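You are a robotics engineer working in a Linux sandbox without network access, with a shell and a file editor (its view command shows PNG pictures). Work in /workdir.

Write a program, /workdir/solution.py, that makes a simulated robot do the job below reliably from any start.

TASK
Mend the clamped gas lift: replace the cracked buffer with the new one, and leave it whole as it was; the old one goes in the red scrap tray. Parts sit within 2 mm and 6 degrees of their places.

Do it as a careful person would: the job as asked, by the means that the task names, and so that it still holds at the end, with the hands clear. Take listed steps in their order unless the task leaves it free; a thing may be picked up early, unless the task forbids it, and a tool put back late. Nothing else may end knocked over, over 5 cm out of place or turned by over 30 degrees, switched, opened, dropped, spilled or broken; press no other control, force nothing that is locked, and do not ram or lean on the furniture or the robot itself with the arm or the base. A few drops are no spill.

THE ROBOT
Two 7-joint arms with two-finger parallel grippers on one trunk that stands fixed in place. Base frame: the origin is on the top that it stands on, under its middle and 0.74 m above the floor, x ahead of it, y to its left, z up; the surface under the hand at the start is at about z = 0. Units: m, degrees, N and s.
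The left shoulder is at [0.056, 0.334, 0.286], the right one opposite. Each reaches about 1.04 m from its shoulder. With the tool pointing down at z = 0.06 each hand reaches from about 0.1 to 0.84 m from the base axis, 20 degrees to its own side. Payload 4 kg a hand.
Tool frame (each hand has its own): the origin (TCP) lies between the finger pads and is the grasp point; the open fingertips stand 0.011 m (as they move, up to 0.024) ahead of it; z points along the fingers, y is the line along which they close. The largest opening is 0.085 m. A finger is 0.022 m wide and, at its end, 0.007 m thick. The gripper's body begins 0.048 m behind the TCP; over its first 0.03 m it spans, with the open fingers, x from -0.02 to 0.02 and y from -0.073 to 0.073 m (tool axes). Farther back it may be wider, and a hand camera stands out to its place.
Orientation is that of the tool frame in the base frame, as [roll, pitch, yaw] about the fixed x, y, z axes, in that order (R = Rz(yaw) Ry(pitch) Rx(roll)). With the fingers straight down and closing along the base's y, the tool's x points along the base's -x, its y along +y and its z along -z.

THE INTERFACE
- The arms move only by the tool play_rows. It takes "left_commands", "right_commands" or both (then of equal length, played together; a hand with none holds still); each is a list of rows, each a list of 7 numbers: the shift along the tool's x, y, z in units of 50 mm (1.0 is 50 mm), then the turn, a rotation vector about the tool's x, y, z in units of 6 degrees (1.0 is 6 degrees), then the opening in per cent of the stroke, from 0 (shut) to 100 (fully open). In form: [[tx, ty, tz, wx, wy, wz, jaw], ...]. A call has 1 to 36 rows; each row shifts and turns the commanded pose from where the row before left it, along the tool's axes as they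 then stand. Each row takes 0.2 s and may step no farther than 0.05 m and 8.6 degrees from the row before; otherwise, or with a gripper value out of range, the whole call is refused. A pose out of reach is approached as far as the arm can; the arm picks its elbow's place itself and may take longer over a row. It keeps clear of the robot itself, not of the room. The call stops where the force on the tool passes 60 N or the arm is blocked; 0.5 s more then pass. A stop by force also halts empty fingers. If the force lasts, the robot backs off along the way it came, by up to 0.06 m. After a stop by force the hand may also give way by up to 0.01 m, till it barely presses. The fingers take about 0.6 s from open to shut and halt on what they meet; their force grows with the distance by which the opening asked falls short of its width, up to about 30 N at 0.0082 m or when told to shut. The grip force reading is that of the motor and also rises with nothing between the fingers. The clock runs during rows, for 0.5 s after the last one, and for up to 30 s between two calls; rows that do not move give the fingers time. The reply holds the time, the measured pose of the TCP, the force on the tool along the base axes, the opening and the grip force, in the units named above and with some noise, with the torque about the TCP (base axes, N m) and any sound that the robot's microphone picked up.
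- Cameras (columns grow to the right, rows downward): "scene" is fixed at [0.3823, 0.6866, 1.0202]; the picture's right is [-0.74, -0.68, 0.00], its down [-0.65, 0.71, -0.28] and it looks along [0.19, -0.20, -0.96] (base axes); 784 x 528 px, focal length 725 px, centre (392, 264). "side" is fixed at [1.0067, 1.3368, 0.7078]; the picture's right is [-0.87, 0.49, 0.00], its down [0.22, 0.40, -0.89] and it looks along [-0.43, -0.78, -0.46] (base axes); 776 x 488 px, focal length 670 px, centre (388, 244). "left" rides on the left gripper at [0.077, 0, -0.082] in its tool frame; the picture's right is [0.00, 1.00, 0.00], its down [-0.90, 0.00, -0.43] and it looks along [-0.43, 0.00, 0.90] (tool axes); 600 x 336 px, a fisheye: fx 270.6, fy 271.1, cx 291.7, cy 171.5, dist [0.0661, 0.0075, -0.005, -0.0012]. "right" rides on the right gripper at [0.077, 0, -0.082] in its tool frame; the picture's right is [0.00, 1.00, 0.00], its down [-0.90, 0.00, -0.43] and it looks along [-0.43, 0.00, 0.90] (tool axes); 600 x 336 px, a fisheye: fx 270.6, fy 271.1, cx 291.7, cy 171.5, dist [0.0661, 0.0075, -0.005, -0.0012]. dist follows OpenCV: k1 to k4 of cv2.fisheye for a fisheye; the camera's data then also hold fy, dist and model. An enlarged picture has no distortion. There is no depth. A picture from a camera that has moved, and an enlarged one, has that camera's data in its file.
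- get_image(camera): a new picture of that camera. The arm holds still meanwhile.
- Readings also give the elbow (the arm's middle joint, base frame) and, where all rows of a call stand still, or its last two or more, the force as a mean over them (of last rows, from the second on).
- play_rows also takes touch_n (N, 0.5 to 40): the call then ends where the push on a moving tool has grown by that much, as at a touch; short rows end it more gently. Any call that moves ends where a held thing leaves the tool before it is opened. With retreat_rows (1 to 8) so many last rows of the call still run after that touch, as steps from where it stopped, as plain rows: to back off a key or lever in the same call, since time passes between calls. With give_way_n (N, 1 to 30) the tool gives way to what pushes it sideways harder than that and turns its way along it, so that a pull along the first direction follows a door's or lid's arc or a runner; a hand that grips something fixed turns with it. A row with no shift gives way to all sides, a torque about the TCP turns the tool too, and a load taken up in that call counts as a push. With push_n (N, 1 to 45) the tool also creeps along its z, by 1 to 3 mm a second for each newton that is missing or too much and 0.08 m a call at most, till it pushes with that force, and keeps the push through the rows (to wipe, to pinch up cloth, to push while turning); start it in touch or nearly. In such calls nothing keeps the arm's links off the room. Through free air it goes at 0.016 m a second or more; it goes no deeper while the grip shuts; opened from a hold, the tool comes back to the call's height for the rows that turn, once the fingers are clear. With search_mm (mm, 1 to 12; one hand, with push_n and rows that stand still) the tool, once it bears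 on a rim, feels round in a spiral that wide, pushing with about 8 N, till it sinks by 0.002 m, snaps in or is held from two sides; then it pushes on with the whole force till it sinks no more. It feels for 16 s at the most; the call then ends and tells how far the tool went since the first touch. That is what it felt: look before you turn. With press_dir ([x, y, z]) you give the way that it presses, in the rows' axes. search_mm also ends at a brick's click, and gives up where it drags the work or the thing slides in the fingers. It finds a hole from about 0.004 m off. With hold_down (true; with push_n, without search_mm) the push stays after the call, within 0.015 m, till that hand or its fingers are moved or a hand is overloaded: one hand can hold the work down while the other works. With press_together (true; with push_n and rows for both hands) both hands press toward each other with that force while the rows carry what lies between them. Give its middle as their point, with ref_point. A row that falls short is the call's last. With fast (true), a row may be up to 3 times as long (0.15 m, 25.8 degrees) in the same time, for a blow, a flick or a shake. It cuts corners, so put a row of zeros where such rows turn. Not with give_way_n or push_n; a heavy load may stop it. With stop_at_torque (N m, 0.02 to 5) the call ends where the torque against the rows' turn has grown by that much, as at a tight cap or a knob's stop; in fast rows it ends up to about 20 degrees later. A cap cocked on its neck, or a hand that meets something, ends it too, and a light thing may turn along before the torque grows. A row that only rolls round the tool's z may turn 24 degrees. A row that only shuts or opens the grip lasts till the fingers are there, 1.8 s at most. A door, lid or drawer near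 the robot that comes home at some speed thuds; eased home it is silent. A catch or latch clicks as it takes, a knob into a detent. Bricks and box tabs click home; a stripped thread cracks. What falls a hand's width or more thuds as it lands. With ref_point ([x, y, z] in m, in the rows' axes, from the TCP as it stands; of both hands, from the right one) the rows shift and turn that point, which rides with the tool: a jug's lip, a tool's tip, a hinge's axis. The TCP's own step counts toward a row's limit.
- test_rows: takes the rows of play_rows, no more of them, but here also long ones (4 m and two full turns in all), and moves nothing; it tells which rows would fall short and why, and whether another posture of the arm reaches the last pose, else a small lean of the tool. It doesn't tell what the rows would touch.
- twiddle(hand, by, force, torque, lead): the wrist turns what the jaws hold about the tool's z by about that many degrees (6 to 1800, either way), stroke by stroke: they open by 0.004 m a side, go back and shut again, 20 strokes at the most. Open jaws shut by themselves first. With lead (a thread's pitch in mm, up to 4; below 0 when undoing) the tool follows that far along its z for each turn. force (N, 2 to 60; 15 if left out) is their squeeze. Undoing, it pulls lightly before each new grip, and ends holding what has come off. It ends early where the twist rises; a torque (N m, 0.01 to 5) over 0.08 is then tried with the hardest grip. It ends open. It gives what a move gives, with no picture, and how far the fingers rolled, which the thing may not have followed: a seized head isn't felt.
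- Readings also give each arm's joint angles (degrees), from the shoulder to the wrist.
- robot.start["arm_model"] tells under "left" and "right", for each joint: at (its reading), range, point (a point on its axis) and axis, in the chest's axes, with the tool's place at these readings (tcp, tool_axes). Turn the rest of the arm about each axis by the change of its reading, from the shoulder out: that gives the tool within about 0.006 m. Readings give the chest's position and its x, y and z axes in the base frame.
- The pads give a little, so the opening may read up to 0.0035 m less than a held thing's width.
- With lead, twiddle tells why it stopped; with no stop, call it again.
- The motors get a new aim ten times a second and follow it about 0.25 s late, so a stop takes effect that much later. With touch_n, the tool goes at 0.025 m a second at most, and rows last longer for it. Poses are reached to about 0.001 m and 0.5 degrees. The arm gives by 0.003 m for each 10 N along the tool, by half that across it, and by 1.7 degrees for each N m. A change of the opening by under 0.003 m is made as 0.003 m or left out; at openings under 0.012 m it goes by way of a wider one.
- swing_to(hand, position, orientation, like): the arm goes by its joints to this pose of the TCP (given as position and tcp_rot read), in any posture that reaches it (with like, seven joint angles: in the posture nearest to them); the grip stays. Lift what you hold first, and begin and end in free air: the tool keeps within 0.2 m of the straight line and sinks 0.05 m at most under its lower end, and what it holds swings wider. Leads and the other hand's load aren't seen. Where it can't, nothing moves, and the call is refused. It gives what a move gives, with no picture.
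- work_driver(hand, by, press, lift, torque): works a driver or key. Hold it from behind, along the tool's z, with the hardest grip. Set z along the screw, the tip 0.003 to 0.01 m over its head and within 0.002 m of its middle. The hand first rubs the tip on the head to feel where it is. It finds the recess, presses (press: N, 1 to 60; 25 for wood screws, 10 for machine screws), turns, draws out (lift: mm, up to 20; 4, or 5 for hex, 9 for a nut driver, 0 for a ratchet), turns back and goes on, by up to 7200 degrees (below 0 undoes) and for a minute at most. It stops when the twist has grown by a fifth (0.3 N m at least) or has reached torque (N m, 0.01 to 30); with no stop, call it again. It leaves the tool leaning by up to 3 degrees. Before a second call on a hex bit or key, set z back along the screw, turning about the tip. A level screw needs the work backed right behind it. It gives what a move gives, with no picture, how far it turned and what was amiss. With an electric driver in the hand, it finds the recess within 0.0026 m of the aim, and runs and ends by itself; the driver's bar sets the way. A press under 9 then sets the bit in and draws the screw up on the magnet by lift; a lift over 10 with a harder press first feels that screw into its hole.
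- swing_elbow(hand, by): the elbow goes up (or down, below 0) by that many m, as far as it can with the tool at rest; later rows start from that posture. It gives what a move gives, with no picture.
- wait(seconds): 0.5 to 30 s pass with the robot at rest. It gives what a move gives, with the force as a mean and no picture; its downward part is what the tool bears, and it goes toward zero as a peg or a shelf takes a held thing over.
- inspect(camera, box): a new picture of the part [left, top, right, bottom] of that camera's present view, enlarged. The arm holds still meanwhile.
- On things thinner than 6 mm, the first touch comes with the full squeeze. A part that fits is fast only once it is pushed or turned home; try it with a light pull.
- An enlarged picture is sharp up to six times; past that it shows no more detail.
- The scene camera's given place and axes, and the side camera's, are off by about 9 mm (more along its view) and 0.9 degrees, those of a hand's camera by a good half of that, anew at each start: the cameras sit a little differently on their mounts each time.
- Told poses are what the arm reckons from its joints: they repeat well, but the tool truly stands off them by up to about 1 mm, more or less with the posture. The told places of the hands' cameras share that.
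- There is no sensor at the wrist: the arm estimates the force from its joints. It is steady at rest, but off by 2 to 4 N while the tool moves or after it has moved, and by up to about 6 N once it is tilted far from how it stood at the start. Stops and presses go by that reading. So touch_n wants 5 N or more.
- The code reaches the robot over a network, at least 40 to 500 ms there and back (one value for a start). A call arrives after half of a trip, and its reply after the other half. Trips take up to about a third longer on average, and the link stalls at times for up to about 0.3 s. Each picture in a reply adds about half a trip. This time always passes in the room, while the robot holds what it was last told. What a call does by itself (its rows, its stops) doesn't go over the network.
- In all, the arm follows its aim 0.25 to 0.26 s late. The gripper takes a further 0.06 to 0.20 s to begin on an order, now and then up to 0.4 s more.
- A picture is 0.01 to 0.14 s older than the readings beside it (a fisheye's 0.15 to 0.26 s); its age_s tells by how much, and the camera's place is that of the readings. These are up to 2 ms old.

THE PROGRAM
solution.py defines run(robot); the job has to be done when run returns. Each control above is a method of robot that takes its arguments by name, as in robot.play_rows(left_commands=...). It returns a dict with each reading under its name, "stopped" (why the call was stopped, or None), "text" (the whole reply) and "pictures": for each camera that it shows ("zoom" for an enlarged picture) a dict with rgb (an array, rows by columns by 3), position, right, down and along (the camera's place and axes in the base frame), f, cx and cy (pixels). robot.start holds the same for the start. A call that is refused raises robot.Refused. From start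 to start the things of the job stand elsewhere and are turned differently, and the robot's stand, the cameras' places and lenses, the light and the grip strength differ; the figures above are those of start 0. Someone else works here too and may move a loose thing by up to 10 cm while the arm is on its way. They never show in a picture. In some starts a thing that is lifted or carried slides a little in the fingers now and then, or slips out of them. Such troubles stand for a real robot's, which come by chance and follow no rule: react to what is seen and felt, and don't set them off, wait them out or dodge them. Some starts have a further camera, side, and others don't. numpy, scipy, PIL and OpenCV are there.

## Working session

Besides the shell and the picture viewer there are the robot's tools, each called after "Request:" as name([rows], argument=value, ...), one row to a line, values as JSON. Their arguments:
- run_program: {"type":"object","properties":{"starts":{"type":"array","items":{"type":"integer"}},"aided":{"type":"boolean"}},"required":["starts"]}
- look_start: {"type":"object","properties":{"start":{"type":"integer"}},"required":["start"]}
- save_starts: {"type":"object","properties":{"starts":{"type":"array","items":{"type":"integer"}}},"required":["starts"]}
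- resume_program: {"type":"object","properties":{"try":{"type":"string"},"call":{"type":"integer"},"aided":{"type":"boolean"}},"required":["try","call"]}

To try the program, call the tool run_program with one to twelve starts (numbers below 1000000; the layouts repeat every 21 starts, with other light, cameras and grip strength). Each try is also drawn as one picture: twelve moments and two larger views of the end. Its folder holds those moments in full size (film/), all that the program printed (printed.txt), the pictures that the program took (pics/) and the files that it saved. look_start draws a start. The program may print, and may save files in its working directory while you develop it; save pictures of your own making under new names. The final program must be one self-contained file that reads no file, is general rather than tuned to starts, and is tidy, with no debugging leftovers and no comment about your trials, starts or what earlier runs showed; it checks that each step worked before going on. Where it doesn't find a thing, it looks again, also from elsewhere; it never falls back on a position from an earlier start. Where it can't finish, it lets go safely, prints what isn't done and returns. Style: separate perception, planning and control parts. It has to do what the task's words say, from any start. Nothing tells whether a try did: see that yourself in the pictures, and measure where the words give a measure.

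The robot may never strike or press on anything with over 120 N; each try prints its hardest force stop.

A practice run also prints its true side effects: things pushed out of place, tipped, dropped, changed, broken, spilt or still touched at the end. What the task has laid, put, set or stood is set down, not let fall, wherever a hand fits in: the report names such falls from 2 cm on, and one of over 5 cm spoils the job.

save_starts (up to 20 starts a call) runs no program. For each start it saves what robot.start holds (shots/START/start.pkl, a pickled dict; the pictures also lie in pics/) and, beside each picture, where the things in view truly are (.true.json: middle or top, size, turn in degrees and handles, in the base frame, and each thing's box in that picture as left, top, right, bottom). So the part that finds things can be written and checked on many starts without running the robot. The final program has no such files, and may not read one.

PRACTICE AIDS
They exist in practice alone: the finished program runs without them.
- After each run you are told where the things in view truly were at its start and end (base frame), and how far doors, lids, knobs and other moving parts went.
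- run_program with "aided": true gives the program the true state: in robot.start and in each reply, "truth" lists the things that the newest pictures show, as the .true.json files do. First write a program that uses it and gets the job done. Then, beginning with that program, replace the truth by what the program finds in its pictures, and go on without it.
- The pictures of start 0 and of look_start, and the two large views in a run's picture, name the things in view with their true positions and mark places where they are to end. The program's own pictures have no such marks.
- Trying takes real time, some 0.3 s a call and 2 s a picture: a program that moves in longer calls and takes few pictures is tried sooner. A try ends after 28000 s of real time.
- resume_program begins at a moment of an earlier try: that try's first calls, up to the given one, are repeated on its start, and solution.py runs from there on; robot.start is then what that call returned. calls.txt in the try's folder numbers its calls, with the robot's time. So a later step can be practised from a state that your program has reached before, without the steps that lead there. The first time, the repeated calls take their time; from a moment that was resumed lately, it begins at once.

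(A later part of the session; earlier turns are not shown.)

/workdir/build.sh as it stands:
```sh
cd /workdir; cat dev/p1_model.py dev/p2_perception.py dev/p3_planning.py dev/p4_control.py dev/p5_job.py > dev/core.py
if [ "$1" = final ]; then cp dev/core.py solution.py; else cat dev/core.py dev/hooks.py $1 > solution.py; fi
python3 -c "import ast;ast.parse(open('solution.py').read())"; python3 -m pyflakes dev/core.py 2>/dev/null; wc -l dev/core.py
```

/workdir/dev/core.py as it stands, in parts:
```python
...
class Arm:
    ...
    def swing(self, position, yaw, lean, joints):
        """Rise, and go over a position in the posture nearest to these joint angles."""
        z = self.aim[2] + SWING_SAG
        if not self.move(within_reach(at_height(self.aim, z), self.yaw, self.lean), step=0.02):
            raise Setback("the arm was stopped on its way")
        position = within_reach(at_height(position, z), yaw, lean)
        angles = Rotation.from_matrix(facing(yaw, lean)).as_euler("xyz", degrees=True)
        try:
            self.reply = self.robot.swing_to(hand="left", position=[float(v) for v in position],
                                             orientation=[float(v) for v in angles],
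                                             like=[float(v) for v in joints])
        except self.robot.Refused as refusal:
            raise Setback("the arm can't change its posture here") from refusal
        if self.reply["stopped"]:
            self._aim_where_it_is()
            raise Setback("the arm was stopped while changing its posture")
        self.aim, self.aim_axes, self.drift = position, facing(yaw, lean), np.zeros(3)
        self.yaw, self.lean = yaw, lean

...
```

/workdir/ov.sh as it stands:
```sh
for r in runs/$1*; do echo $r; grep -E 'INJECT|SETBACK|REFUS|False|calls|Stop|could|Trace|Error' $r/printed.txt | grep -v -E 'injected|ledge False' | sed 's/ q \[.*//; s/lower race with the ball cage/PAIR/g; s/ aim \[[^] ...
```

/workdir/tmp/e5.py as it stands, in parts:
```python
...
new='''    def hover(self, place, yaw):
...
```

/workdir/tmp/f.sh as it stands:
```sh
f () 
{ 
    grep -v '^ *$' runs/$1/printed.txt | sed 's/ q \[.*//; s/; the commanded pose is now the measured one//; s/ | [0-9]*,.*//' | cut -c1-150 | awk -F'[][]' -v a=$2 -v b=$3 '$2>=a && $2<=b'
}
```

Request:
run_program(starts=[136,137,138,139,140,141,142,143,144,145,147,148])

```text
start 136: the program ran to its end; ended at 534 s after 327 calls; force stops 0; side effects: none; picture: runs/064_start136/film.png
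truly, at the start (base frame, m): new buffer middle [0.497, 0.318, 0.008], turned -171.0 degrees; outer sleeve middle [0.708, 0.508, 0.094], turned -135.0 degrees; copper washer middle [0.708, 0.508, 0.153], turned -135.0 degrees; retaining cap middle [0.708, 0.508, 0.163], turned -135.0 degrees; scrap tray top [0.599, 0.531, 0.004], turned 158.0 degrees; red scrap tray middle [0.599, 0.531, 0.013], turned 158.0 degrees
truly, at the end (base frame, m): new buffer middle [0.708, 0.509, 0.123], turned -155.0 degrees; outer sleeve middle [0.708, 0.508, 0.094], turned -135.0 degrees; copper washer middle [0.708, 0.509, 0.153], turned -134.0 degrees; retaining cap middle [0.708, 0.508, 0.163], turned -119.0 degrees; cracked buffer middle [0.6, 0.531, 0.012], turned 140.0 degrees; scrap tray top [0.6, 0.531, 0.004], turned 158.0 degrees; red scrap tray middle [0.6, 0.531, 0.013], turned 158.0 degrees; leaflet middle [0.677, 0.219, 0.133], turned -131.0 degrees
The buffer is replaced, the lift is whole and the old buffer is in the scrap tray.

start 137: the program ran to its end; ended at 562 s after 394 calls; force stops 0; side effects: none; picture: runs/064_start137/film.png
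truly, at the start (base frame, m): new buffer middle [0.564, 0.376, 0.008], turned -147.0 degrees; outer sleeve middle [0.708, 0.508, 0.094], turned -135.0 degrees; copper washer middle [0.708, 0.508, 0.153], turned -135.0 degrees; retaining cap middle [0.708, 0.508, 0.163], turned -135.0 degrees; scrap tray top [0.61, 0.57, 0.004], turned -170.0 degrees
truly, at the end (base frame, m): new buffer middle [0.708, 0.509, 0.123], turned -78.0 degrees; outer sleeve middle [0.708, 0.508, 0.094], turned -136.0 degrees; copper washer middle [0.708, 0.508, 0.153], turned -120.0 degrees; retaining cap middle [0.708, 0.508, 0.163], turned -173.0 degrees; cracked buffer middle [0.612, 0.568, 0.012], turned 158.0 degrees; scrap tray top [0.61, 0.57, 0.004], turned -170.0 degrees; red scrap tray middle [0.61, 0.57, 0.013], turned -170.0 degrees; leaflet middle [0.725, 0.28, 0.133], turned -131.0 degrees
The buffer is replaced, the lift is whole and the old buffer is in the scrap tray.

start 138: the program ran to its end; ended at 492 s after 315 calls; force stops 0; side effects: none; picture: runs/064_start138/film.png
truly, at the start (base frame, m): new buffer middle [0.583, 0.404, 0.008], turned 111.0 degrees; outer sleeve middle [0.708, 0.508, 0.094], turned -135.0 degrees; copper washer middle [0.708, 0.508, 0.153], turned -135.0 degrees; retaining cap middle [0.708, 0.508, 0.163], turned -135.0 degrees; scrap tray top [0.475, 0.346, 0.004], turned -135.0 degrees; red scrap tray middle [0.475, 0.346, 0.013], turned -135.0 degrees
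truly, at the end (base frame, m): new buffer middle [0.708, 0.509, 0.123], turned -162.0 degrees; outer sleeve middle [0.708, 0.508, 0.094], turned -136.0 degrees; copper washer middle [0.708, 0.509, 0.153], turned -60.0 degrees; retaining cap middle [0.708, 0.508, 0.163], turned 141.0 degrees; cracked buffer middle [0.476, 0.344, 0.012], turned -163.0 degrees; scrap tray top [0.475, 0.346, 0.004], turned -135.0 degrees; red scrap tray middle [0.475, 0.346, 0.013], turned -135.0 degrees; leaflet middle [0.724, 0.295, 0.133], turned -137.0 degrees
The buffer is replaced, the lift is whole and the old buffer is in the scrap tray.

start 139: the program ran to its end; ended at 545 s after 333 calls; force stops 0; side effects: none; picture: runs/064_start139/film.png
truly, at the start (base frame, m): new buffer middle [0.544, 0.426, 0.008], turned -91.0 degrees; outer sleeve middle [0.708, 0.508, 0.094], turned -135.0 degrees; copper washer middle [0.708, 0.508, 0.153], turned -135.0 degrees; retaining cap middle [0.708, 0.508, 0.163], turned -135.0 degrees; scrap tray top [0.475, 0.346, 0.004], turned -135.0 degrees; red scrap tray middle [0.475, 0.346, 0.013], turned -135.0 degrees
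truly, at the end (base frame, m): new buffer middle [0.708, 0.508, 0.123], turned 52.0 degrees; outer sleeve middle [0.708, 0.509, 0.094], turned -136.0 degrees; copper washer middle [0.708, 0.508, 0.153], turned -75.0 degrees; retaining cap middle [0.708, 0.508, 0.163], turned -121.0 degrees; cracked buffer middle [0.474, 0.345, 0.012], turned -148.0 degrees; scrap tray top [0.475, 0.346, 0.004], turned -135.0 degrees; red scrap tray middle [0.475, 0.346, 0.013], turned -135.0 degrees; leaflet middle [0.71, 0.249, 0.133], turned -131.0 degrees
The buffer is replaced, the lift is whole and the old buffer is in the scrap tray.

start 140: the program ran to its end; ended at 448 s after 332 calls; force stops 0; side effects: none; picture: runs/064_start140/film.png
truly, at the start (base frame, m): new buffer middle [0.59, 0.47, 0.008], turned -155.0 degrees; outer sleeve middle [0.708, 0.508, 0.094], turned -135.0 degrees; copper washer middle [0.708, 0.508, 0.153], turned -135.0 degrees; retaining cap middle [0.708, 0.508, 0.163], turned -135.0 degrees; scrap tray top [0.475, 0.346, 0.004], turned -135.0 degrees; red scrap tray middle [0.475, 0.346, 0.013], turned -135.0 degrees
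truly, at the end (base frame, m): new buffer middle [0.708, 0.508, 0.123], turned -155.0 degrees; outer sleeve middle [0.708, 0.509, 0.094], turned -138.0 degrees; copper washer middle [0.708, 0.509, 0.153], turned -155.0 degrees; retaining cap middle [0.708, 0.508, 0.163], turned -119.0 degrees; cracked buffer middle [0.473, 0.344, 0.012], turned -164.0 degrees; scrap tray top [0.474, 0.346, 0.004], turned -135.0 degrees; red scrap tray middle [0.474, 0.346, 0.013], turned -135.0 degrees; leaflet middle [0.746, 0.279, 0.133], turned -135.0 degrees
The buffer is replaced, the lift is whole and the old buffer is in the scrap tray.

start 141: the program ran to its end; ended at 630 s after 325 calls; force stops 0; side effects: none; picture: runs/064_start141/film.png
truly, at the start (base frame, m): new buffer middle [0.494, 0.481, 0.008], turned -172.0 degrees; outer sleeve middle [0.708, 0.508, 0.094], turned -135.0 degrees; copper washer middle [0.708, 0.508, 0.153], turned -135.0 degrees; retaining cap middle [0.708, 0.508, 0.163], turned -135.0 degrees; scrap tray top [0.581, 0.409, 0.004], turned -68.0 degrees; red scrap tray middle [0.581, 0.409, 0.013], turned -68.0 degrees
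truly, at the end (base frame, m): new buffer middle [0.708, 0.509, 0.123], turned -165.0 degrees; outer sleeve middle [0.708, 0.508, 0.094], turned -135.0 degrees; copper washer middle [0.708, 0.508, 0.153], turned -133.0 degrees; retaining cap middle [0.708, 0.508, 0.163], turned 141.0 degrees; cracked buffer middle [0.582, 0.408, 0.012], turned 91.0 degrees; scrap tray top [0.582, 0.408, 0.004], turned -68.0 degrees; red scrap tray middle [0.582, 0.408, 0.013], turned -68.0 degrees; leaflet middle [0.73, 0.265, 0.133], turned -137.0 degrees
The buffer is replaced, the lift is whole and the old buffer is in the scrap tray.

start 142: the program ran to its end; ended at 509 s after 319 calls; force stops 0; side effects: none; picture: runs/064_start142/film.png
truly, at the start (base frame, m): new buffer middle [0.615, 0.599, 0.008], turned -61.0 degrees; outer sleeve middle [0.673, 0.473, 0.094], turned -135.0 degrees; copper washer middle [0.673, 0.473, 0.153], turned -135.0 degrees; retaining cap middle [0.673, 0.473, 0.163], turned -135.0 degrees; scrap tray top [0.504, 0.351, 0.004], turned 63.0 degrees; leaflet middle [0.659, 0.225, 0.133], turned -130.0 degrees
truly, at the end (base frame, m): new buffer middle [0.673, 0.473, 0.123], turned -76.0 degrees; outer sleeve middle [0.673, 0.473, 0.094], turned -135.0 degrees; copper washer middle [0.672, 0.473, 0.153], turned 76.0 degrees; retaining cap middle [0.673, 0.473, 0.163], turned 142.0 degrees; cracked buffer middle [0.505, 0.349, 0.012], turned 67.0 degrees; scrap tray top [0.503, 0.35, 0.004], turned 63.0 degrees; red scrap tray middle [0.503, 0.35, 0.013], turned 63.0 degrees; leaflet middle [0.659, 0.225, 0.133], turned -130.0 degrees
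The buffer is replaced, the lift is whole and the old buffer is in the scrap tray.

start 143: the program ran to its end; ended at 490 s after 330 calls; force stops 0; side effects: none; picture: runs/064_start143/film.png
truly, at the start (base frame, m): new buffer middle [0.592, 0.596, 0.008], turned 101.0 degrees; outer sleeve middle [0.708, 0.508, 0.094], turned -135.0 degrees; copper washer middle [0.708, 0.508, 0.153], turned -135.0 degrees; retaining cap middle [0.708, 0.508, 0.163], turned -135.0 degrees; scrap tray top [0.594, 0.376, 0.004], turned -130.0 degrees; red scrap tray middle [0.594, 0.376, 0.013], turned -130.0 degrees
truly, at the end (base frame, m): new buffer middle [0.708, 0.508, 0.123], turned -31.0 degrees; outer sleeve middle [0.708, 0.508, 0.094], turned -136.0 degrees; copper washer middle [0.708, 0.509, 0.153], turned 7.0 degrees; retaining cap middle [0.708, 0.508, 0.163], turned 142.0 degrees; cracked buffer middle [0.596, 0.377, 0.012], turned -152.0 degrees; scrap tray top [0.594, 0.376, 0.004], turned -130.0 degrees; red scrap tray middle [0.594, 0.376, 0.013], turned -130.0 degrees; leaflet middle [0.756, 0.289, 0.133], turned -132.0 degrees
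The buffer is replaced, the lift is whole and the old buffer is in the scrap tray.

start 144: the program ran to its end; ended at 604 s after 322 calls; force stops 0; side effects: none; picture: runs/064_start144/film.png
truly, at the start (base frame, m): new buffer middle [0.661, 0.393, 0.008], turned -88.0 degrees; outer sleeve middle [0.708, 0.508, 0.094], turned -135.0 degrees; copper washer middle [0.708, 0.508, 0.153], turned -135.0 degrees; retaining cap middle [0.708, 0.508, 0.163], turned -135.0 degrees; scrap tray top [0.549, 0.509, 0.004], turned 153.0 degrees; red scrap tray middle [0.549, 0.509, 0.013], turned 153.0 degrees
truly, at the end (base frame, m): new buffer middle [0.708, 0.508, 0.123], turned -57.0 degrees; outer sleeve middle [0.708, 0.508, 0.094], turned -135.0 degrees; copper washer middle [0.708, 0.508, 0.153], turned -120.0 degrees; retaining cap middle [0.708, 0.508, 0.163], turned -121.0 degrees; cracked buffer middle [0.549, 0.508, 0.012], turned 133.0 degrees; scrap tray top [0.549, 0.509, 0.004], turned 153.0 degrees; red scrap tray middle [0.549, 0.509, 0.013], turned 153.0 degrees; leaflet middle [0.76, 0.288, 0.133], turned -135.0 degrees
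The buffer is replaced, the lift is whole and the old buffer is in the scrap tray.

start 145: the program ran to its end; ended at 464 s after 321 calls; force stops 0; side effects: none; picture: runs/064_start145/film.png
truly, at the start (base frame, m): new buffer middle [0.571, 0.501, 0.008], turned 77.0 degrees; outer sleeve middle [0.708, 0.508, 0.094], turned -135.0 degrees; copper washer middle [0.708, 0.508, 0.153], turned -135.0 degrees; retaining cap middle [0.708, 0.508, 0.163], turned -135.0 degrees; scrap tray top [0.475, 0.346, 0.004], turned -135.0 degrees; red scrap tray middle [0.475, 0.346, 0.013], turned -135.0 degrees
truly, at the end (base frame, m): new buffer middle [0.708, 0.508, 0.123], turned 73.0 degrees; outer sleeve middle [0.708, 0.508, 0.094], turned -136.0 degrees; copper washer middle [0.708, 0.509, 0.153], turned -133.0 degrees; retaining cap middle [0.708, 0.508, 0.163], turned -121.0 degrees; cracked buffer middle [0.476, 0.345, 0.012], turned -148.0 degrees; scrap tray top [0.475, 0.346, 0.004], turned -135.0 degrees; red scrap tray middle [0.475, 0.346, 0.013], turned -135.0 degrees; leaflet middle [0.756, 0.281, 0.133], turned -134.0 degrees
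The buffer is replaced, the lift is whole and the old buffer is in the scrap tray.

start 147: the program ran to its end; ended at 640 s after 411 calls; force stops 0; side effects: none; picture: runs/064_start147/film.png
truly, at the start (base frame, m): new buffer middle [0.555, 0.419, 0.008], turned 96.0 degrees; outer sleeve middle [0.708, 0.508, 0.094], turned -135.0 degrees; copper washer middle [0.708, 0.508, 0.153], turned -135.0 degrees; retaining cap middle [0.708, 0.508, 0.163], turned -135.0 degrees; scrap tray top [0.606, 0.536, 0.004], turned -151.0 degrees; red scrap tray middle [0.606, 0.536, 0.013], turned -151.0 degrees
truly, at the end (base frame, m): new buffer middle [0.708, 0.508, 0.123], turned 137.0 degrees; outer sleeve middle [0.708, 0.508, 0.094], turned -135.0 degrees; copper washer middle [0.708, 0.508, 0.153], turned -120.0 degrees; retaining cap middle [0.708, 0.508, 0.163], turned -120.0 degrees; cracked buffer middle [0.606, 0.537, 0.012], turned 171.0 degrees; scrap tray top [0.606, 0.536, 0.004], turned -151.0 degrees; red scrap tray middle [0.606, 0.536, 0.013], turned -151.0 degrees; leaflet middle [0.712, 0.251, 0.133], turned -137.0 degrees
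The buffer is replaced, the lift is whole and the old buffer is in the scrap tray.

start 148: the program ran to its end; ended at 603 s after 321 calls; force stops 0; side effects: none; picture: runs/064_start148/film.png
truly, at the start (base frame, m): new buffer middle [0.617, 0.452, 0.008], turned -166.0 degrees; outer sleeve middle [0.708, 0.508, 0.094], turned -135.0 degrees; copper washer middle [0.708, 0.508, 0.153], turned -135.0 degrees; retaining cap middle [0.708, 0.508, 0.163], turned -135.0 degrees; scrap tray top [0.47, 0.406, 0.004], turned 114.0 degrees; red scrap tray middle [0.47, 0.406, 0.013], turned 114.0 degrees
truly, at the end (base frame, m): new buffer middle [0.708, 0.508, 0.123], turned -74.0 degrees; outer sleeve middle [0.708, 0.508, 0.094], turned -135.0 degrees; copper washer middle [0.708, 0.509, 0.153], turned -135.0 degrees; retaining cap middle [0.708, 0.508, 0.163], turned 143.0 degrees; cracked buffer middle [0.47, 0.405, 0.012], turned 92.0 degrees; scrap tray top [0.47, 0.406, 0.004], turned 114.0 degrees; red scrap tray middle [0.47, 0.406, 0.013], turned 114.0 degrees; leaflet middle [0.684, 0.235, 0.133], turned -130.0 degrees
The buffer is replaced, the lift is whole and the old buffer is in the scrap tray.
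```

View /workdir/runs/064_start147/film.png

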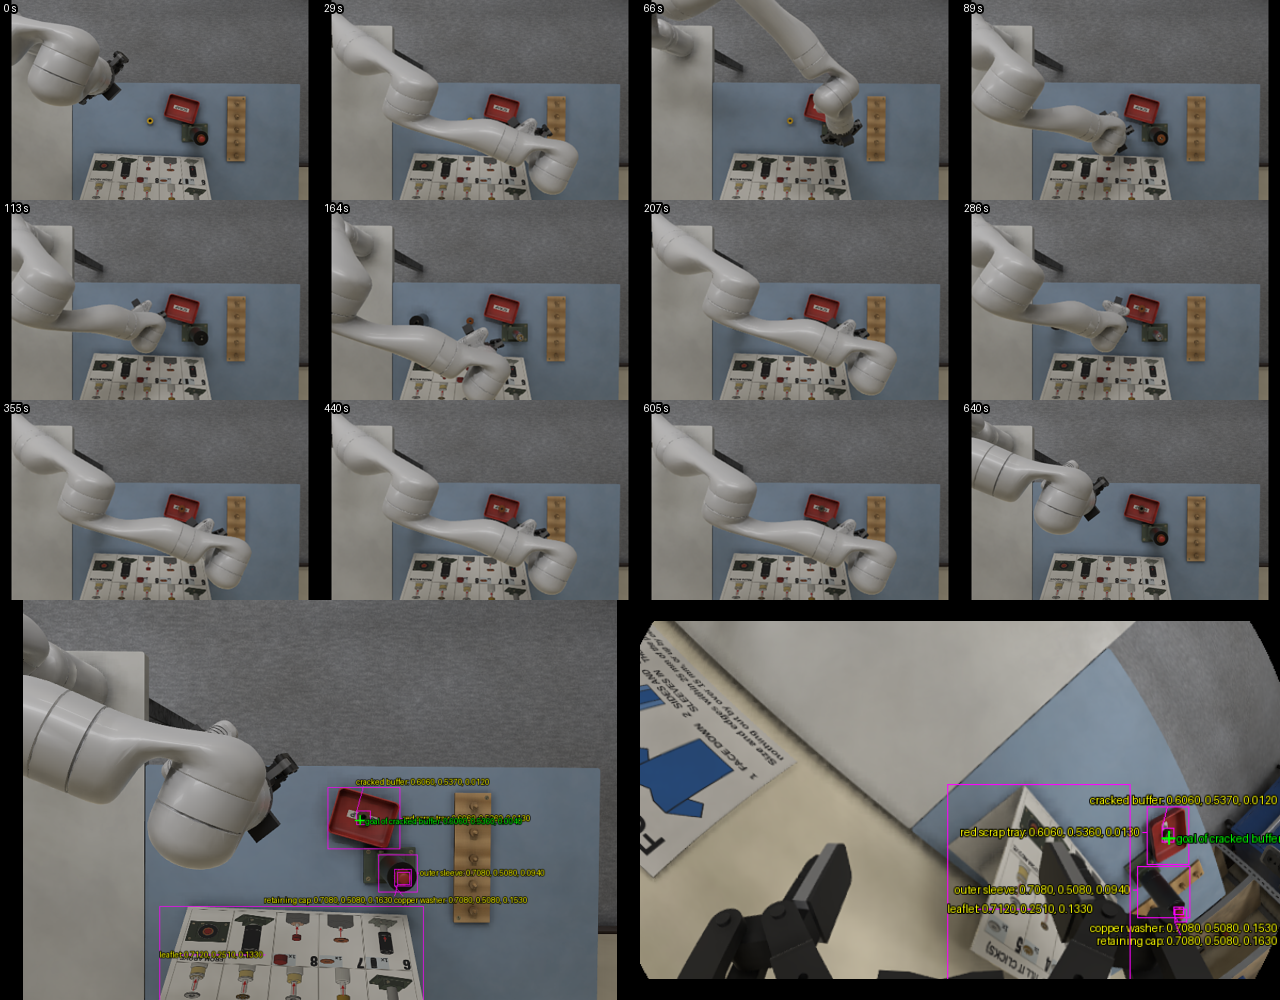

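```bash
cd /workdir; cp solution.py tmp/solution_064.py; ls runs/064_start147; for s in 137 147; do grep -n -i -E 'left the tool|thud|stopped' runs/064_start$s/calls.txt | head; done; head -5 runs/064_start147/calls.txt | cut -c1-250
```

```text
calls.txt
film
film.png
pics
printed.txt
solution.py
1 2.9 s play_rows
2 3.1 s get_image
3 3.5 s inspect
4 5.3 s play_rows
5 5.5 s inspect
```

```bash
cd /workdir; sh build.sh
```

```text
1591 dev/core.py
```

Request:
run_program(starts=[137,147,149,150,151,152,153,154,155,156,157,158], aided=true)

```text
start 137: the program ran to its end; ended at 449 s after 316 calls; force stops 0; side effects: none; picture: runs/065_start137/film.png
truly, at the start (base frame, m): new buffer middle [0.564, 0.376, 0.008], turned -147.0 degrees; outer sleeve middle [0.708, 0.508, 0.094], turned -135.0 degrees; copper washer middle [0.708, 0.508, 0.153], turned -135.0 degrees; retaining cap middle [0.708, 0.508, 0.163], turned -135.0 degrees; scrap tray top [0.61, 0.57, 0.004], turned -170.0 degrees
truly, at the end (base frame, m): new buffer middle [0.708, 0.509, 0.123], turned -82.0 degrees; outer sleeve middle [0.707, 0.509, 0.094], turned -136.0 degrees; copper washer middle [0.708, 0.508, 0.153], turned -119.0 degrees; retaining cap middle [0.708, 0.508, 0.163], turned -176.0 degrees; cracked buffer middle [0.612, 0.569, 0.012], turned 158.0 degrees; scrap tray top [0.61, 0.57, 0.004], turned -170.0 degrees; red scrap tray middle [0.61, 0.57, 0.013], turned -170.0 degrees; leaflet middle [0.725, 0.28, 0.133], turned -131.0 degrees

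start 147: the program ran to its end; ended at 510 s after 317 calls; force stops 0; side effects: none; picture: runs/065_start147/film.png
truly, at the start (base frame, m): new buffer middle [0.555, 0.419, 0.008], turned 96.0 degrees; outer sleeve middle [0.708, 0.508, 0.094], turned -135.0 degrees; copper washer middle [0.708, 0.508, 0.153], turned -135.0 degrees; retaining cap middle [0.708, 0.508, 0.163], turned -135.0 degrees; scrap tray top [0.606, 0.536, 0.004], turned -151.0 degrees; red scrap tray middle [0.606, 0.536, 0.013], turned -151.0 degrees
truly, at the end (base frame, m): new buffer middle [0.708, 0.508, 0.123], turned 152.0 degrees; outer sleeve middle [0.708, 0.508, 0.094], turned -135.0 degrees; copper washer middle [0.708, 0.509, 0.153], turned -118.0 degrees; retaining cap middle [0.708, 0.508, 0.163], turned -120.0 degrees; cracked buffer middle [0.606, 0.537, 0.012], turned 171.0 degrees; scrap tray top [0.606, 0.536, 0.004], turned -151.0 degrees; red scrap tray middle [0.606, 0.536, 0.013], turned -151.0 degrees; leaflet middle [0.712, 0.251, 0.133], turned -137.0 degrees

start 149: the program ran to its end; ended at 493 s after 317 calls; force stops 0; side effects: none; picture: runs/065_start149/film.png
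truly, at the start (base frame, m): new buffer middle [0.615, 0.541, 0.008], turned 100.0 degrees; outer sleeve middle [0.708, 0.508, 0.094], turned -135.0 degrees; copper washer middle [0.708, 0.508, 0.153], turned -135.0 degrees; retaining cap middle [0.708, 0.508, 0.163], turned -135.0 degrees; scrap tray top [0.505, 0.464, 0.004], turned 50.0 degrees; red scrap tray middle [0.505, 0.464, 0.013], turned 50.0 degrees
truly, at the end (base frame, m): new buffer middle [0.708, 0.509, 0.123], turned 161.0 degrees; outer sleeve middle [0.708, 0.508, 0.094], turned -135.0 degrees; copper washer middle [0.708, 0.509, 0.153], turned 136.0 degrees; retaining cap middle [0.708, 0.508, 0.163], turned -129.0 degrees; cracked buffer middle [0.506, 0.462, 0.012], turned -149.0 degrees; scrap tray top [0.505, 0.464, 0.004], turned 50.0 degrees; red scrap tray middle [0.505, 0.464, 0.013], turned 50.0 degrees; leaflet middle [0.688, 0.262, 0.133], turned -132.0 degrees

start 150: the program ran to its end; ended at 423 s after 318 calls; force stops 0; side effects: none; picture: runs/065_start150/film.png
truly, at the start (base frame, m): new buffer middle [0.567, 0.5, 0.008], turned 52.0 degrees; outer sleeve middle [0.708, 0.508, 0.094], turned -135.0 degrees; copper washer middle [0.708, 0.508, 0.153], turned -135.0 degrees; retaining cap middle [0.708, 0.508, 0.163], turned -135.0 degrees; scrap tray top [0.474, 0.346, 0.004], turned -135.0 degrees; red scrap tray middle [0.474, 0.346, 0.013], turned -135.0 degrees
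truly, at the end (base frame, m): new buffer middle [0.708, 0.508, 0.123], turned 51.0 degrees; outer sleeve middle [0.708, 0.509, 0.094], turned -136.0 degrees; copper washer middle [0.708, 0.509, 0.153], turned -136.0 degrees; retaining cap middle [0.708, 0.508, 0.163], turned -128.0 degrees; cracked buffer middle [0.476, 0.345, 0.012], turned -149.0 degrees; scrap tray top [0.475, 0.346, 0.004], turned -135.0 degrees; red scrap tray middle [0.475, 0.346, 0.013], turned -135.0 degrees; leaflet middle [0.715, 0.306, 0.133], turned -137.0 degrees

start 151: the program ran to its end; ended at 523 s after 316 calls; force stops 0; side effects: none; picture: runs/065_start151/film.png
truly, at the start (base frame, m): new buffer middle [0.596, 0.522, 0.008], turned 144.0 degrees; outer sleeve middle [0.673, 0.473, 0.094], turned -135.0 degrees; copper washer middle [0.673, 0.473, 0.153], turned -135.0 degrees; retaining cap middle [0.673, 0.473, 0.163], turned -135.0 degrees; scrap tray top [0.438, 0.391, 0.004], turned -153.0 degrees; leaflet middle [0.641, 0.214, 0.133], turned -139.0 degrees; red scrap tray middle [0.438, 0.391, 0.013], turned -153.0 degrees
truly, at the end (base frame, m): new buffer middle [0.673, 0.473, 0.123], turned -139.0 degrees; outer sleeve middle [0.673, 0.473, 0.094], turned -137.0 degrees; copper washer middle [0.673, 0.473, 0.153], turned 115.0 degrees; retaining cap middle [0.673, 0.473, 0.163], turned -121.0 degrees; cracked buffer middle [0.438, 0.391, 0.012], turned 154.0 degrees; scrap tray top [0.438, 0.391, 0.004], turned -153.0 degrees; red scrap tray middle [0.438, 0.391, 0.013], turned -153.0 degrees; leaflet middle [0.641, 0.214, 0.133], turned -139.0 degrees

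start 152: the program ran to its end; ended at 547 s after 322 calls; force stops 0; side effects: none; picture: runs/065_start152/film.png
truly, at the start (base frame, m): new buffer middle [0.48, 0.482, 0.008], turned 168.0 degrees; outer sleeve middle [0.708, 0.508, 0.094], turned -135.0 degrees; copper washer middle [0.708, 0.508, 0.153], turned -135.0 degrees; retaining cap middle [0.708, 0.508, 0.163], turned -135.0 degrees; scrap tray top [0.582, 0.401, 0.004], turned -130.0 degrees; red scrap tray middle [0.582, 0.401, 0.013], turned -130.0 degrees
truly, at the end (base frame, m): new buffer middle [0.708, 0.508, 0.123], turned 45.0 degrees; outer sleeve middle [0.708, 0.508, 0.094], turned -135.0 degrees; copper washer middle [0.708, 0.508, 0.153], turned -120.0 degrees; retaining cap middle [0.708, 0.508, 0.163], turned 142.0 degrees; cracked buffer middle [0.582, 0.4, 0.012], turned -150.0 degrees; scrap tray top [0.582, 0.4, 0.004], turned -130.0 degrees; red scrap tray middle [0.582, 0.4, 0.013], turned -130.0 degrees; leaflet middle [0.686, 0.275, 0.133], turned -135.0 degrees

start 153: the program ran to its end; ended at 525 s after 330 calls; force stops 0; side effects: none; picture: runs/065_start153/film.png
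truly, at the start (base frame, m): new buffer middle [0.645, 0.654, 0.008], turned 101.0 degrees; outer sleeve middle [0.708, 0.508, 0.094], turned -135.0 degrees; copper washer middle [0.708, 0.508, 0.153], turned -135.0 degrees; retaining cap middle [0.708, 0.508, 0.163], turned -135.0 degrees; scrap tray top [0.475, 0.346, 0.004], turned -135.0 degrees; red scrap tray middle [0.475, 0.346, 0.013], turned -135.0 degrees
truly, at the end (base frame, m): new buffer middle [0.708, 0.509, 0.123], turned -2.0 degrees; outer sleeve middle [0.709, 0.509, 0.094], turned -136.0 degrees; copper washer middle [0.708, 0.508, 0.153], turned -165.0 degrees; retaining cap middle [0.708, 0.508, 0.163], turned -120.0 degrees; cracked buffer middle [0.476, 0.344, 0.012], turned -164.0 degrees; scrap tray top [0.475, 0.346, 0.004], turned -135.0 degrees; red scrap tray middle [0.475, 0.346, 0.013], turned -135.0 degrees; leaflet middle [0.727, 0.285, 0.133], turned -132.0 degrees

start 154: the program ran to its end; ended at 455 s after 319 calls; force stops 0; side effects: none; picture: runs/065_start154/film.png
truly, at the start (base frame, m): new buffer middle [0.55, 0.52, 0.008], turned -170.0 degrees; outer sleeve middle [0.708, 0.508, 0.094], turned -135.0 degrees; copper washer middle [0.708, 0.508, 0.153], turned -135.0 degrees; retaining cap middle [0.708, 0.508, 0.163], turned -135.0 degrees; scrap tray top [0.475, 0.346, 0.004], turned -135.0 degrees; red scrap tray middle [0.475, 0.346, 0.013], turned -135.0 degrees
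truly, at the end (base frame, m): new buffer middle [0.708, 0.509, 0.123], turned -175.0 degrees; outer sleeve middle [0.708, 0.508, 0.094], turned -131.0 degrees; copper washer middle [0.708, 0.508, 0.153], turned -133.0 degrees; retaining cap middle [0.708, 0.508, 0.163], turned -120.0 degrees; cracked buffer middle [0.475, 0.344, 0.012], turned -164.0 degrees; scrap tray top [0.475, 0.346, 0.004], turned -135.0 degrees; red scrap tray middle [0.475, 0.346, 0.013], turned -135.0 degrees; leaflet middle [0.701, 0.256, 0.133], turned -135.0 degrees

start 155: the program ran to its end; ended at 468 s after 335 calls; force stops 0; side effects: none; picture: runs/065_start155/film.png
truly, at the start (base frame, m): new buffer middle [0.604, 0.38, 0.008], turned 131.0 degrees; outer sleeve middle [0.708, 0.508, 0.094], turned -135.0 degrees; copper washer middle [0.708, 0.508, 0.153], turned -135.0 degrees; retaining cap middle [0.708, 0.508, 0.163], turned -135.0 degrees; scrap tray top [0.513, 0.479, 0.004], turned 55.0 degrees; red scrap tray middle [0.513, 0.479, 0.013], turned 55.0 degrees; leaflet middle [0.744, 0.269, 0.133], turned -134.0 degrees
truly, at the end (base frame, m): new buffer middle [0.708, 0.509, 0.123], turned -165.0 degrees; outer sleeve middle [0.708, 0.508, 0.094], turned -142.0 degrees; copper washer middle [0.708, 0.508, 0.153], turned -120.0 degrees; retaining cap middle [0.708, 0.508, 0.163], turned -172.0 degrees; cracked buffer middle [0.515, 0.48, 0.012], turned -142.0 degrees; scrap tray top [0.513, 0.482, 0.004], turned 55.0 degrees; red scrap tray middle [0.513, 0.482, 0.013], turned 55.0 degrees; leaflet middle [0.744, 0.269, 0.133], turned -134.0 degrees

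start 156: the program ran to its end; ended at 617 s after 334 calls; force stops 0; side effects: none; picture: runs/065_start156/film.png
truly, at the start (base frame, m): new buffer middle [0.656, 0.594, 0.008], turned 96.0 degrees; outer sleeve middle [0.708, 0.508, 0.094], turned -135.0 degrees; copper washer middle [0.708, 0.508, 0.153], turned -135.0 degrees; retaining cap middle [0.708, 0.508, 0.163], turned -135.0 degrees; scrap tray top [0.475, 0.346, 0.004], turned -135.0 degrees; red scrap tray middle [0.475, 0.346, 0.013], turned -135.0 degrees
truly, at the end (base frame, m): new buffer middle [0.708, 0.509, 0.123], turned 89.0 degrees; outer sleeve middle [0.708, 0.508, 0.094], turned -136.0 degrees; copper washer middle [0.708, 0.508, 0.153], turned 38.0 degrees; retaining cap middle [0.708, 0.508, 0.163], turned -120.0 degrees; cracked buffer middle [0.476, 0.344, 0.012], turned -149.0 degrees; scrap tray top [0.475, 0.346, 0.004], turned -135.0 degrees; red scrap tray middle [0.475, 0.346, 0.013], turned -135.0 degrees; leaflet middle [0.741, 0.304, 0.133], turned -138.0 degrees

start 157: the program ran to its end; ended at 474 s after 318 calls; force stops 0; side effects: none; picture: runs/065_start157/film.png
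truly, at the start (base frame, m): new buffer middle [0.497, 0.318, 0.008], turned -171.0 degrees; outer sleeve middle [0.708, 0.508, 0.094], turned -135.0 degrees; copper washer middle [0.708, 0.508, 0.153], turned -135.0 degrees; retaining cap middle [0.708, 0.508, 0.163], turned -135.0 degrees; scrap tray top [0.599, 0.531, 0.004], turned 158.0 degrees; leaflet middle [0.677, 0.219, 0.133], turned -131.0 degrees
truly, at the end (base frame, m): new buffer middle [0.708, 0.508, 0.123], turned -154.0 degrees; outer sleeve middle [0.707, 0.508, 0.094], turned -136.0 degrees; copper washer middle [0.708, 0.508, 0.153], turned -93.0 degrees; retaining cap middle [0.708, 0.508, 0.163], turned -121.0 degrees; cracked buffer middle [0.601, 0.53, 0.012], turned 141.0 degrees; scrap tray top [0.6, 0.532, 0.004], turned 158.0 degrees; red scrap tray middle [0.6, 0.532, 0.013], turned 158.0 degrees; leaflet middle [0.677, 0.219, 0.133], turned -131.0 degrees

start 158: the program ran to its end; ended at 489 s after 322 calls; force stops 0; side effects: none; picture: runs/065_start158/film.png
truly, at the start (base frame, m): new buffer middle [0.564, 0.376, 0.008], turned -147.0 degrees; outer sleeve middle [0.708, 0.508, 0.094], turned -135.0 degrees; copper washer middle [0.708, 0.508, 0.153], turned -135.0 degrees; retaining cap middle [0.708, 0.508, 0.163], turned -135.0 degrees; scrap tray top [0.61, 0.57, 0.004], turned -170.0 degrees; red scrap tray middle [0.61, 0.57, 0.013], turned -170.0 degrees
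truly, at the end (base frame, m): new buffer middle [0.708, 0.508, 0.123], turned -46.0 degrees; outer sleeve middle [0.707, 0.508, 0.094], turned -136.0 degrees; copper washer middle [0.708, 0.509, 0.153], turned -120.0 degrees; retaining cap middle [0.708, 0.508, 0.163], turned 156.0 degrees; cracked buffer middle [0.611, 0.568, 0.012], turned 158.0 degrees; scrap tray top [0.61, 0.57, 0.004], turned -170.0 degrees; red scrap tray middle [0.61, 0.57, 0.013], turned -170.0 degrees; leaflet middle [0.725, 0.28, 0.133], turned -131.0 degrees
```

```bash
cd /workdir; sh ov.sh 065; for r in 137 147; do awk '{print $1,$2,$4}' runs/064_start$r/calls.txt | tr '\n' ' ' | sed 's/play_rows/p/g; s/get_image/G/g; s/inspect/I/g; s/swing_to/S/g' | awk '{for(i=1;i<=NF;i+=3) printf "%s", $(i+2); print ""}';  awk '{print $1,$2,$4}' runs/065_start$r/calls.txt | tr '\n' ' ' | sed 's/play_rows/p/g; s/get_image/G/g; s/inspect/I/g; s/swing_to/S/g' | awk '{for(i=1;i<=NF;i+=3) printf "%s", $(i+2); print ""}'; done; ls runs/064_start137/pics | wc -l
```

```text
runs/065_start137
calls 316 pics 73 cpu 18 real 594
runs/065_start147
calls 317 pics 73 cpu 18 real 668
runs/065_start149
calls 317 pics 73 cpu 18 real 655
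runs/065_start150
calls 318 pics 73 cpu 18 real 571
runs/065_start151
calls 316 pics 73 cpu 21 real 698
runs/065_start152
calls 322 pics 73 cpu 18 real 706
runs/065_start153
calls 330 pics 74 cpu 18 real 696
runs/065_start154
calls 319 pics 73 cpu 17 real 607
runs/065_start155
[266] SETBACK in move : it left the fingers p [516.1 477.9  58. ] w 0.0233
[292]   seat copper washer False [1.7 0.7] 0.55;
[292] SETBACK in put_on : the copper washer isn't on its seat p [659.1 495.  206.7] w 0.0851
calls 335 pics 77 cpu 22 real 641
runs/065_start156
calls 334 pics 74 cpu 18 real 782
runs/065_start157
calls 318 pics 73 cpu 17 real 618
runs/065_start158
calls 322 pics 73 cpu 18 real 638
pGIpIppIpIpIpIpIppppppGpGpGppSppppppSpGppIpppppppppppGIppIIppppppppppppIpppppppppppIppGIppIIpppppppppppGIppIIpppppppppppGppIppppppGIpGIpGIppIppppppGIppIIppppppGIppIppppppIppppppppIppppppppIppppppIppppppppIppppppppppGppIppppppGIppIppppppIppppppppIppppppppppIpGIppIppppppIppppppppIpIpGIppIppppppIppppppppIpGIppIppppppIppppppppppppppppIpGIppIppppppIppppppppIpGIppIppppppIppppppppIppppppppppppppGIp
pGIpIppIpIpIpIpIppppppGpGpGppSppppppSpGppIpppppppppppGIppIIppppppppppppIppppppppppIppGIppIIpppppppppppGIppIIpppppppppppGppIppppppGIpGIpGIppIppppppGIppIIppppppGIppIppppppIppppppppppIpGIppIppppppIppppppppIpIpGIppIppppppIppppppppIpGIppIppppppIppppppppppppppIpGIppIppppppIppppppppIpGIppIppppppIppppppppIppppppppppppppGIp
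pGIpIppIpIpIpIpIppppppGpGpGppSppppppSpGppIpppppppppppGIppIIppppppppppppIppppppppppIppGIppIIpppppppppppGIppIIpppppppppppGppIppppppGIpGIpGIppIppppppGIppIIppppppGIppIppppppIppppppppppppppIppppppppppppppIppppppppppppppIppppppppppppppIppppppppppppppGppIppppppGIppIppppppIppppppppppIpGIppIppppppIppppppppIpIpGIppIppppppIppppppppIpGIppIppppppIppppppppppppppIpGIppIppppppIppppppppIpGIppIppppppIppppppppIpppppppppppppGIp
pGIpIppIpIpIpIpIppppppGpGpGppSppppppSpGppIpppppppppppGIppIIppppppppppppIppppppppppIppGIppIIpppppppppppGIppIIpppppppppppGppIppppppGIpGIpGIppIppppppGIppIIppppppGIppIppppppIppppppppppIpGIppIppppppIppppppppppIpIpGIppIppppppIppppppppIpGIppIppppppIppppppppppppppIpGIppIppppppIppppppppIpGIppIppppppIppppppppIpppppppppppppGIp
176
```

```bash
cd /workdir; sed -n 160,275p runs/064_start147/calls.txt | awk '{printf "%s:%s%s ", $1,$2,substr($4,1,1)}'; echo; ls runs/064_start147/pics | grep png | sed -n 38,58p | tr '\n' ' '; . tmp/f.sh; f 065_start147 150 185; f 065_start137 150 185
```

```text
160:277.6i 161:280.6p 162:282.5p 163:282.7i 164:283.9p 165:286.2p 166:288.5p 167:290.1p 168:292.3p 169:296.0p 170:296.3i 171:298.3p 172:299.6p 173:301.2p 174:302.1p 175:303.4p 176:304.4p 177:305.7p 178:306.6p 179:307.9p 180:308.9p 181:310.2p 182:311.4p 183:313.1p 184:314.4p 185:314.6i 186:315.9p 187:317.2p 188:318.7p 189:319.6p 190:321.0p 191:321.9p 192:323.2p 193:324.2p 194:325.5p 195:326.4p 196:327.8p 197:328.9p 198:330.6p 199:332.0p 200:332.2i 201:333.4p 202:334.7p 203:336.3p 204:337.2p 205:338.5p 206:339.5p 207:340.8p 208:341.7p 209:343.1p 210:344.0p 211:345.3p 212:346.4p 213:348.2p 214:349.5p 215:349.7i 216:351.0p 217:352.4p 218:353.9p 219:354.8p 220:356.2p 221:357.1p 222:358.4p 223:359.4p 224:360.7p 225:361.6p 226:363.0p 227:364.1p 228:365.8p 229:367.2p 230:367.4i 231:368.6p 232:369.9p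 233:371.4p 234:372.4p 235:373.7p 236:374.6p 237:376.0p 238:376.9p 239:378.2p 240:379.2p 241:380.5p 242:381.6p 243:383.4p 244:387.1p 245:387.4g 246:389.1p 247:391.0p 248:391.2i 249:393.3p 250:395.5p 251:397.6p 252:398.9p 253:401.2p 254:405.5p 255:405.7g 256:406.1i 257:409.5p 258:411.4p 259:411.6i 260:412.8p 261:415.1p 262:417.2p 263:418.8p 264:421.1p 265:424.6p 266:424.8i 267:426.0p 268:427.9p 269:429.4p 270:431.2p 271:433.1p 272:435.0p 273:436.6p 274:438.3p 275:440.0p 
167_left.png 168_zoom.png 171_zoom.png 179_left.png 180_zoom.png 183_zoom.png 184_zoom.png 192_left.png 193_zoom.png 196_zoom.png 204_zoom.png 220_zoom.png 236_zoom.png 252_zoom.png 268_zoom.png 284_left.png 287_zoom.png 295_left.png 296_zoom.png 299_zoom.png 307_zoom.png [151]   grasp [-0.5  0.  18.8] -> [-0.8 -0.  18.6] lean 0.0->0.0 score 0.62 w 27.6
[152]   seen cracked buffer [606.8 537.6   4.2] -> [606.7 536.6   4.2] [0.55] [0.33, -0.31, -0.79] | yaw -62 lean 0 room 12
[156]   set [606.7 536.6  19.5] yaw -62 lean 0 room 12
[160]   seen new buffer [554.6 418.8   0.2] -> [554.7 419.3   0.2] [0.67] [0.32, -1.37, -0.01] | yaw -62 lean 0 room 12
[163]   seen new buffer [554.7 419.3   0.2] -> [554.5 418.7   0.2] [0.63] [0.32, -1.42, 0.05] | yaw -65 lean 0 room 12
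[166] grip new buffer w 18.0 ask 0.0 g 32.2 z 29.2 settle 
[170]   grasp [-0.2 -0.  28.6] -> [ 0.  -0.  28.6] lean 0.0->-0.7 score 0.50 w 18.0
[174]   ledge True -6.2 F [-0.5, 1.4, -0.1] settle [-0.2  0.2  0.2]/2
[177]   seated dz [-0.2 -0.2  0.3] F [-2.1, 0.7, 5.0]
[181]   seat new buffer ok [ 0.3 -0.1] 0.57;
[184]   seen lower race with the ball cage [425.  290.1 115.1] -> [424.1 289.9 115.1] [0.32, 0.69, 0.72] [0.31, -0.65, -0.38] | yaw -65 lean 0 room 12
[151]   grasp [ 0.1  0.  19.2] -> [ 0.   0.  19.4] lean 0.0->0.0 score 0.55 w 25.5
[152]   seen cracked buffer [612.9 567.8   5.3] -> [612.9 568.    5.3] [0.53] [0.34, -0.31, -0.72] | yaw -74 lean 0 room 12
[156]   set [612.9 568.   20.6] yaw -74 lean 0 room 12
[160]   seen new buffer [565.5 374.5   1.3] -> [564.9 374.8   1.3] [0.66] [0.32, -1.35, 0.09] | yaw -74 lean 0 room 12
[163]   seen new buffer [564.9 374.8   1.3] -> [564.5 375.4   1.3] [0.64] [0.31, -1.38, 0.08] | yaw -70 lean 0 room 12
[166] grip new buffer w 18.8 ask 0.0 g 35.9 z 29.7 settle 
[170]   grasp [ 0.3  0.  28. ] -> [ 0.3  0.  28. ] lean 0.0->-0.4 score 0.57 w 18.8
[174]   ledge True -4.9 F [-0.2, 0.8, 1.9] settle [-0.3 -0.3  0.3]/2
[177]   seated dz [-0.2  0.6  0.3] F [-0.9, 0.1, 4.5]
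[181]   seat new buffer ok [0.6 0.5] 0.56;
[184]   seen lower race with the ball cage [424.2 368.  116.2] -> [424.1 367.6 116.2] [0.32, 0.72, 0.7] [0.4, -1.12, -0.52] | yaw -70 lean 0 room 12
```

```bash
cd /workdir; python3 - <<'EOF'
from PIL import Image, ImageDraw
names=[('064_start147',n) for n in ('193','196','204','220','236','268','287','299','307')]
import os
fs=sorted(f for f in os.listdir('runs/064_start137/pics') if f.endswith('zoom.png'))
print(fs[24:44])
ims=[]
for r,n in names:
    im=Image.open(f'runs/{r}/pics/{n}_zoom.png').convert('RGB').resize((320,320)); ImageDraw.Draw(im).text((3,3),n,fill='yellow'); ims.append(im)
W=Image.new('RGB',(320*5,640))
for i,im in enumerate(ims): W.paste(im,(i%5*320,i//5*320))
W.save('tmp/a.png')
EOF
```

```text
['178_zoom.png', '181_zoom.png', '182_zoom.png', '191_zoom.png', '194_zoom.png', '202_zoom.png', '212_zoom.png', '222_zoom.png', '229_zoom.png', '239_zoom.png', '254_zoom.png', '263_zoom.png', '266_zoom.png', '274_zoom.png', '283_zoom.png', '295_zoom.png', '298_zoom.png', '301_zoom.png', '309_zoom.png', '318_zoom.png']
```

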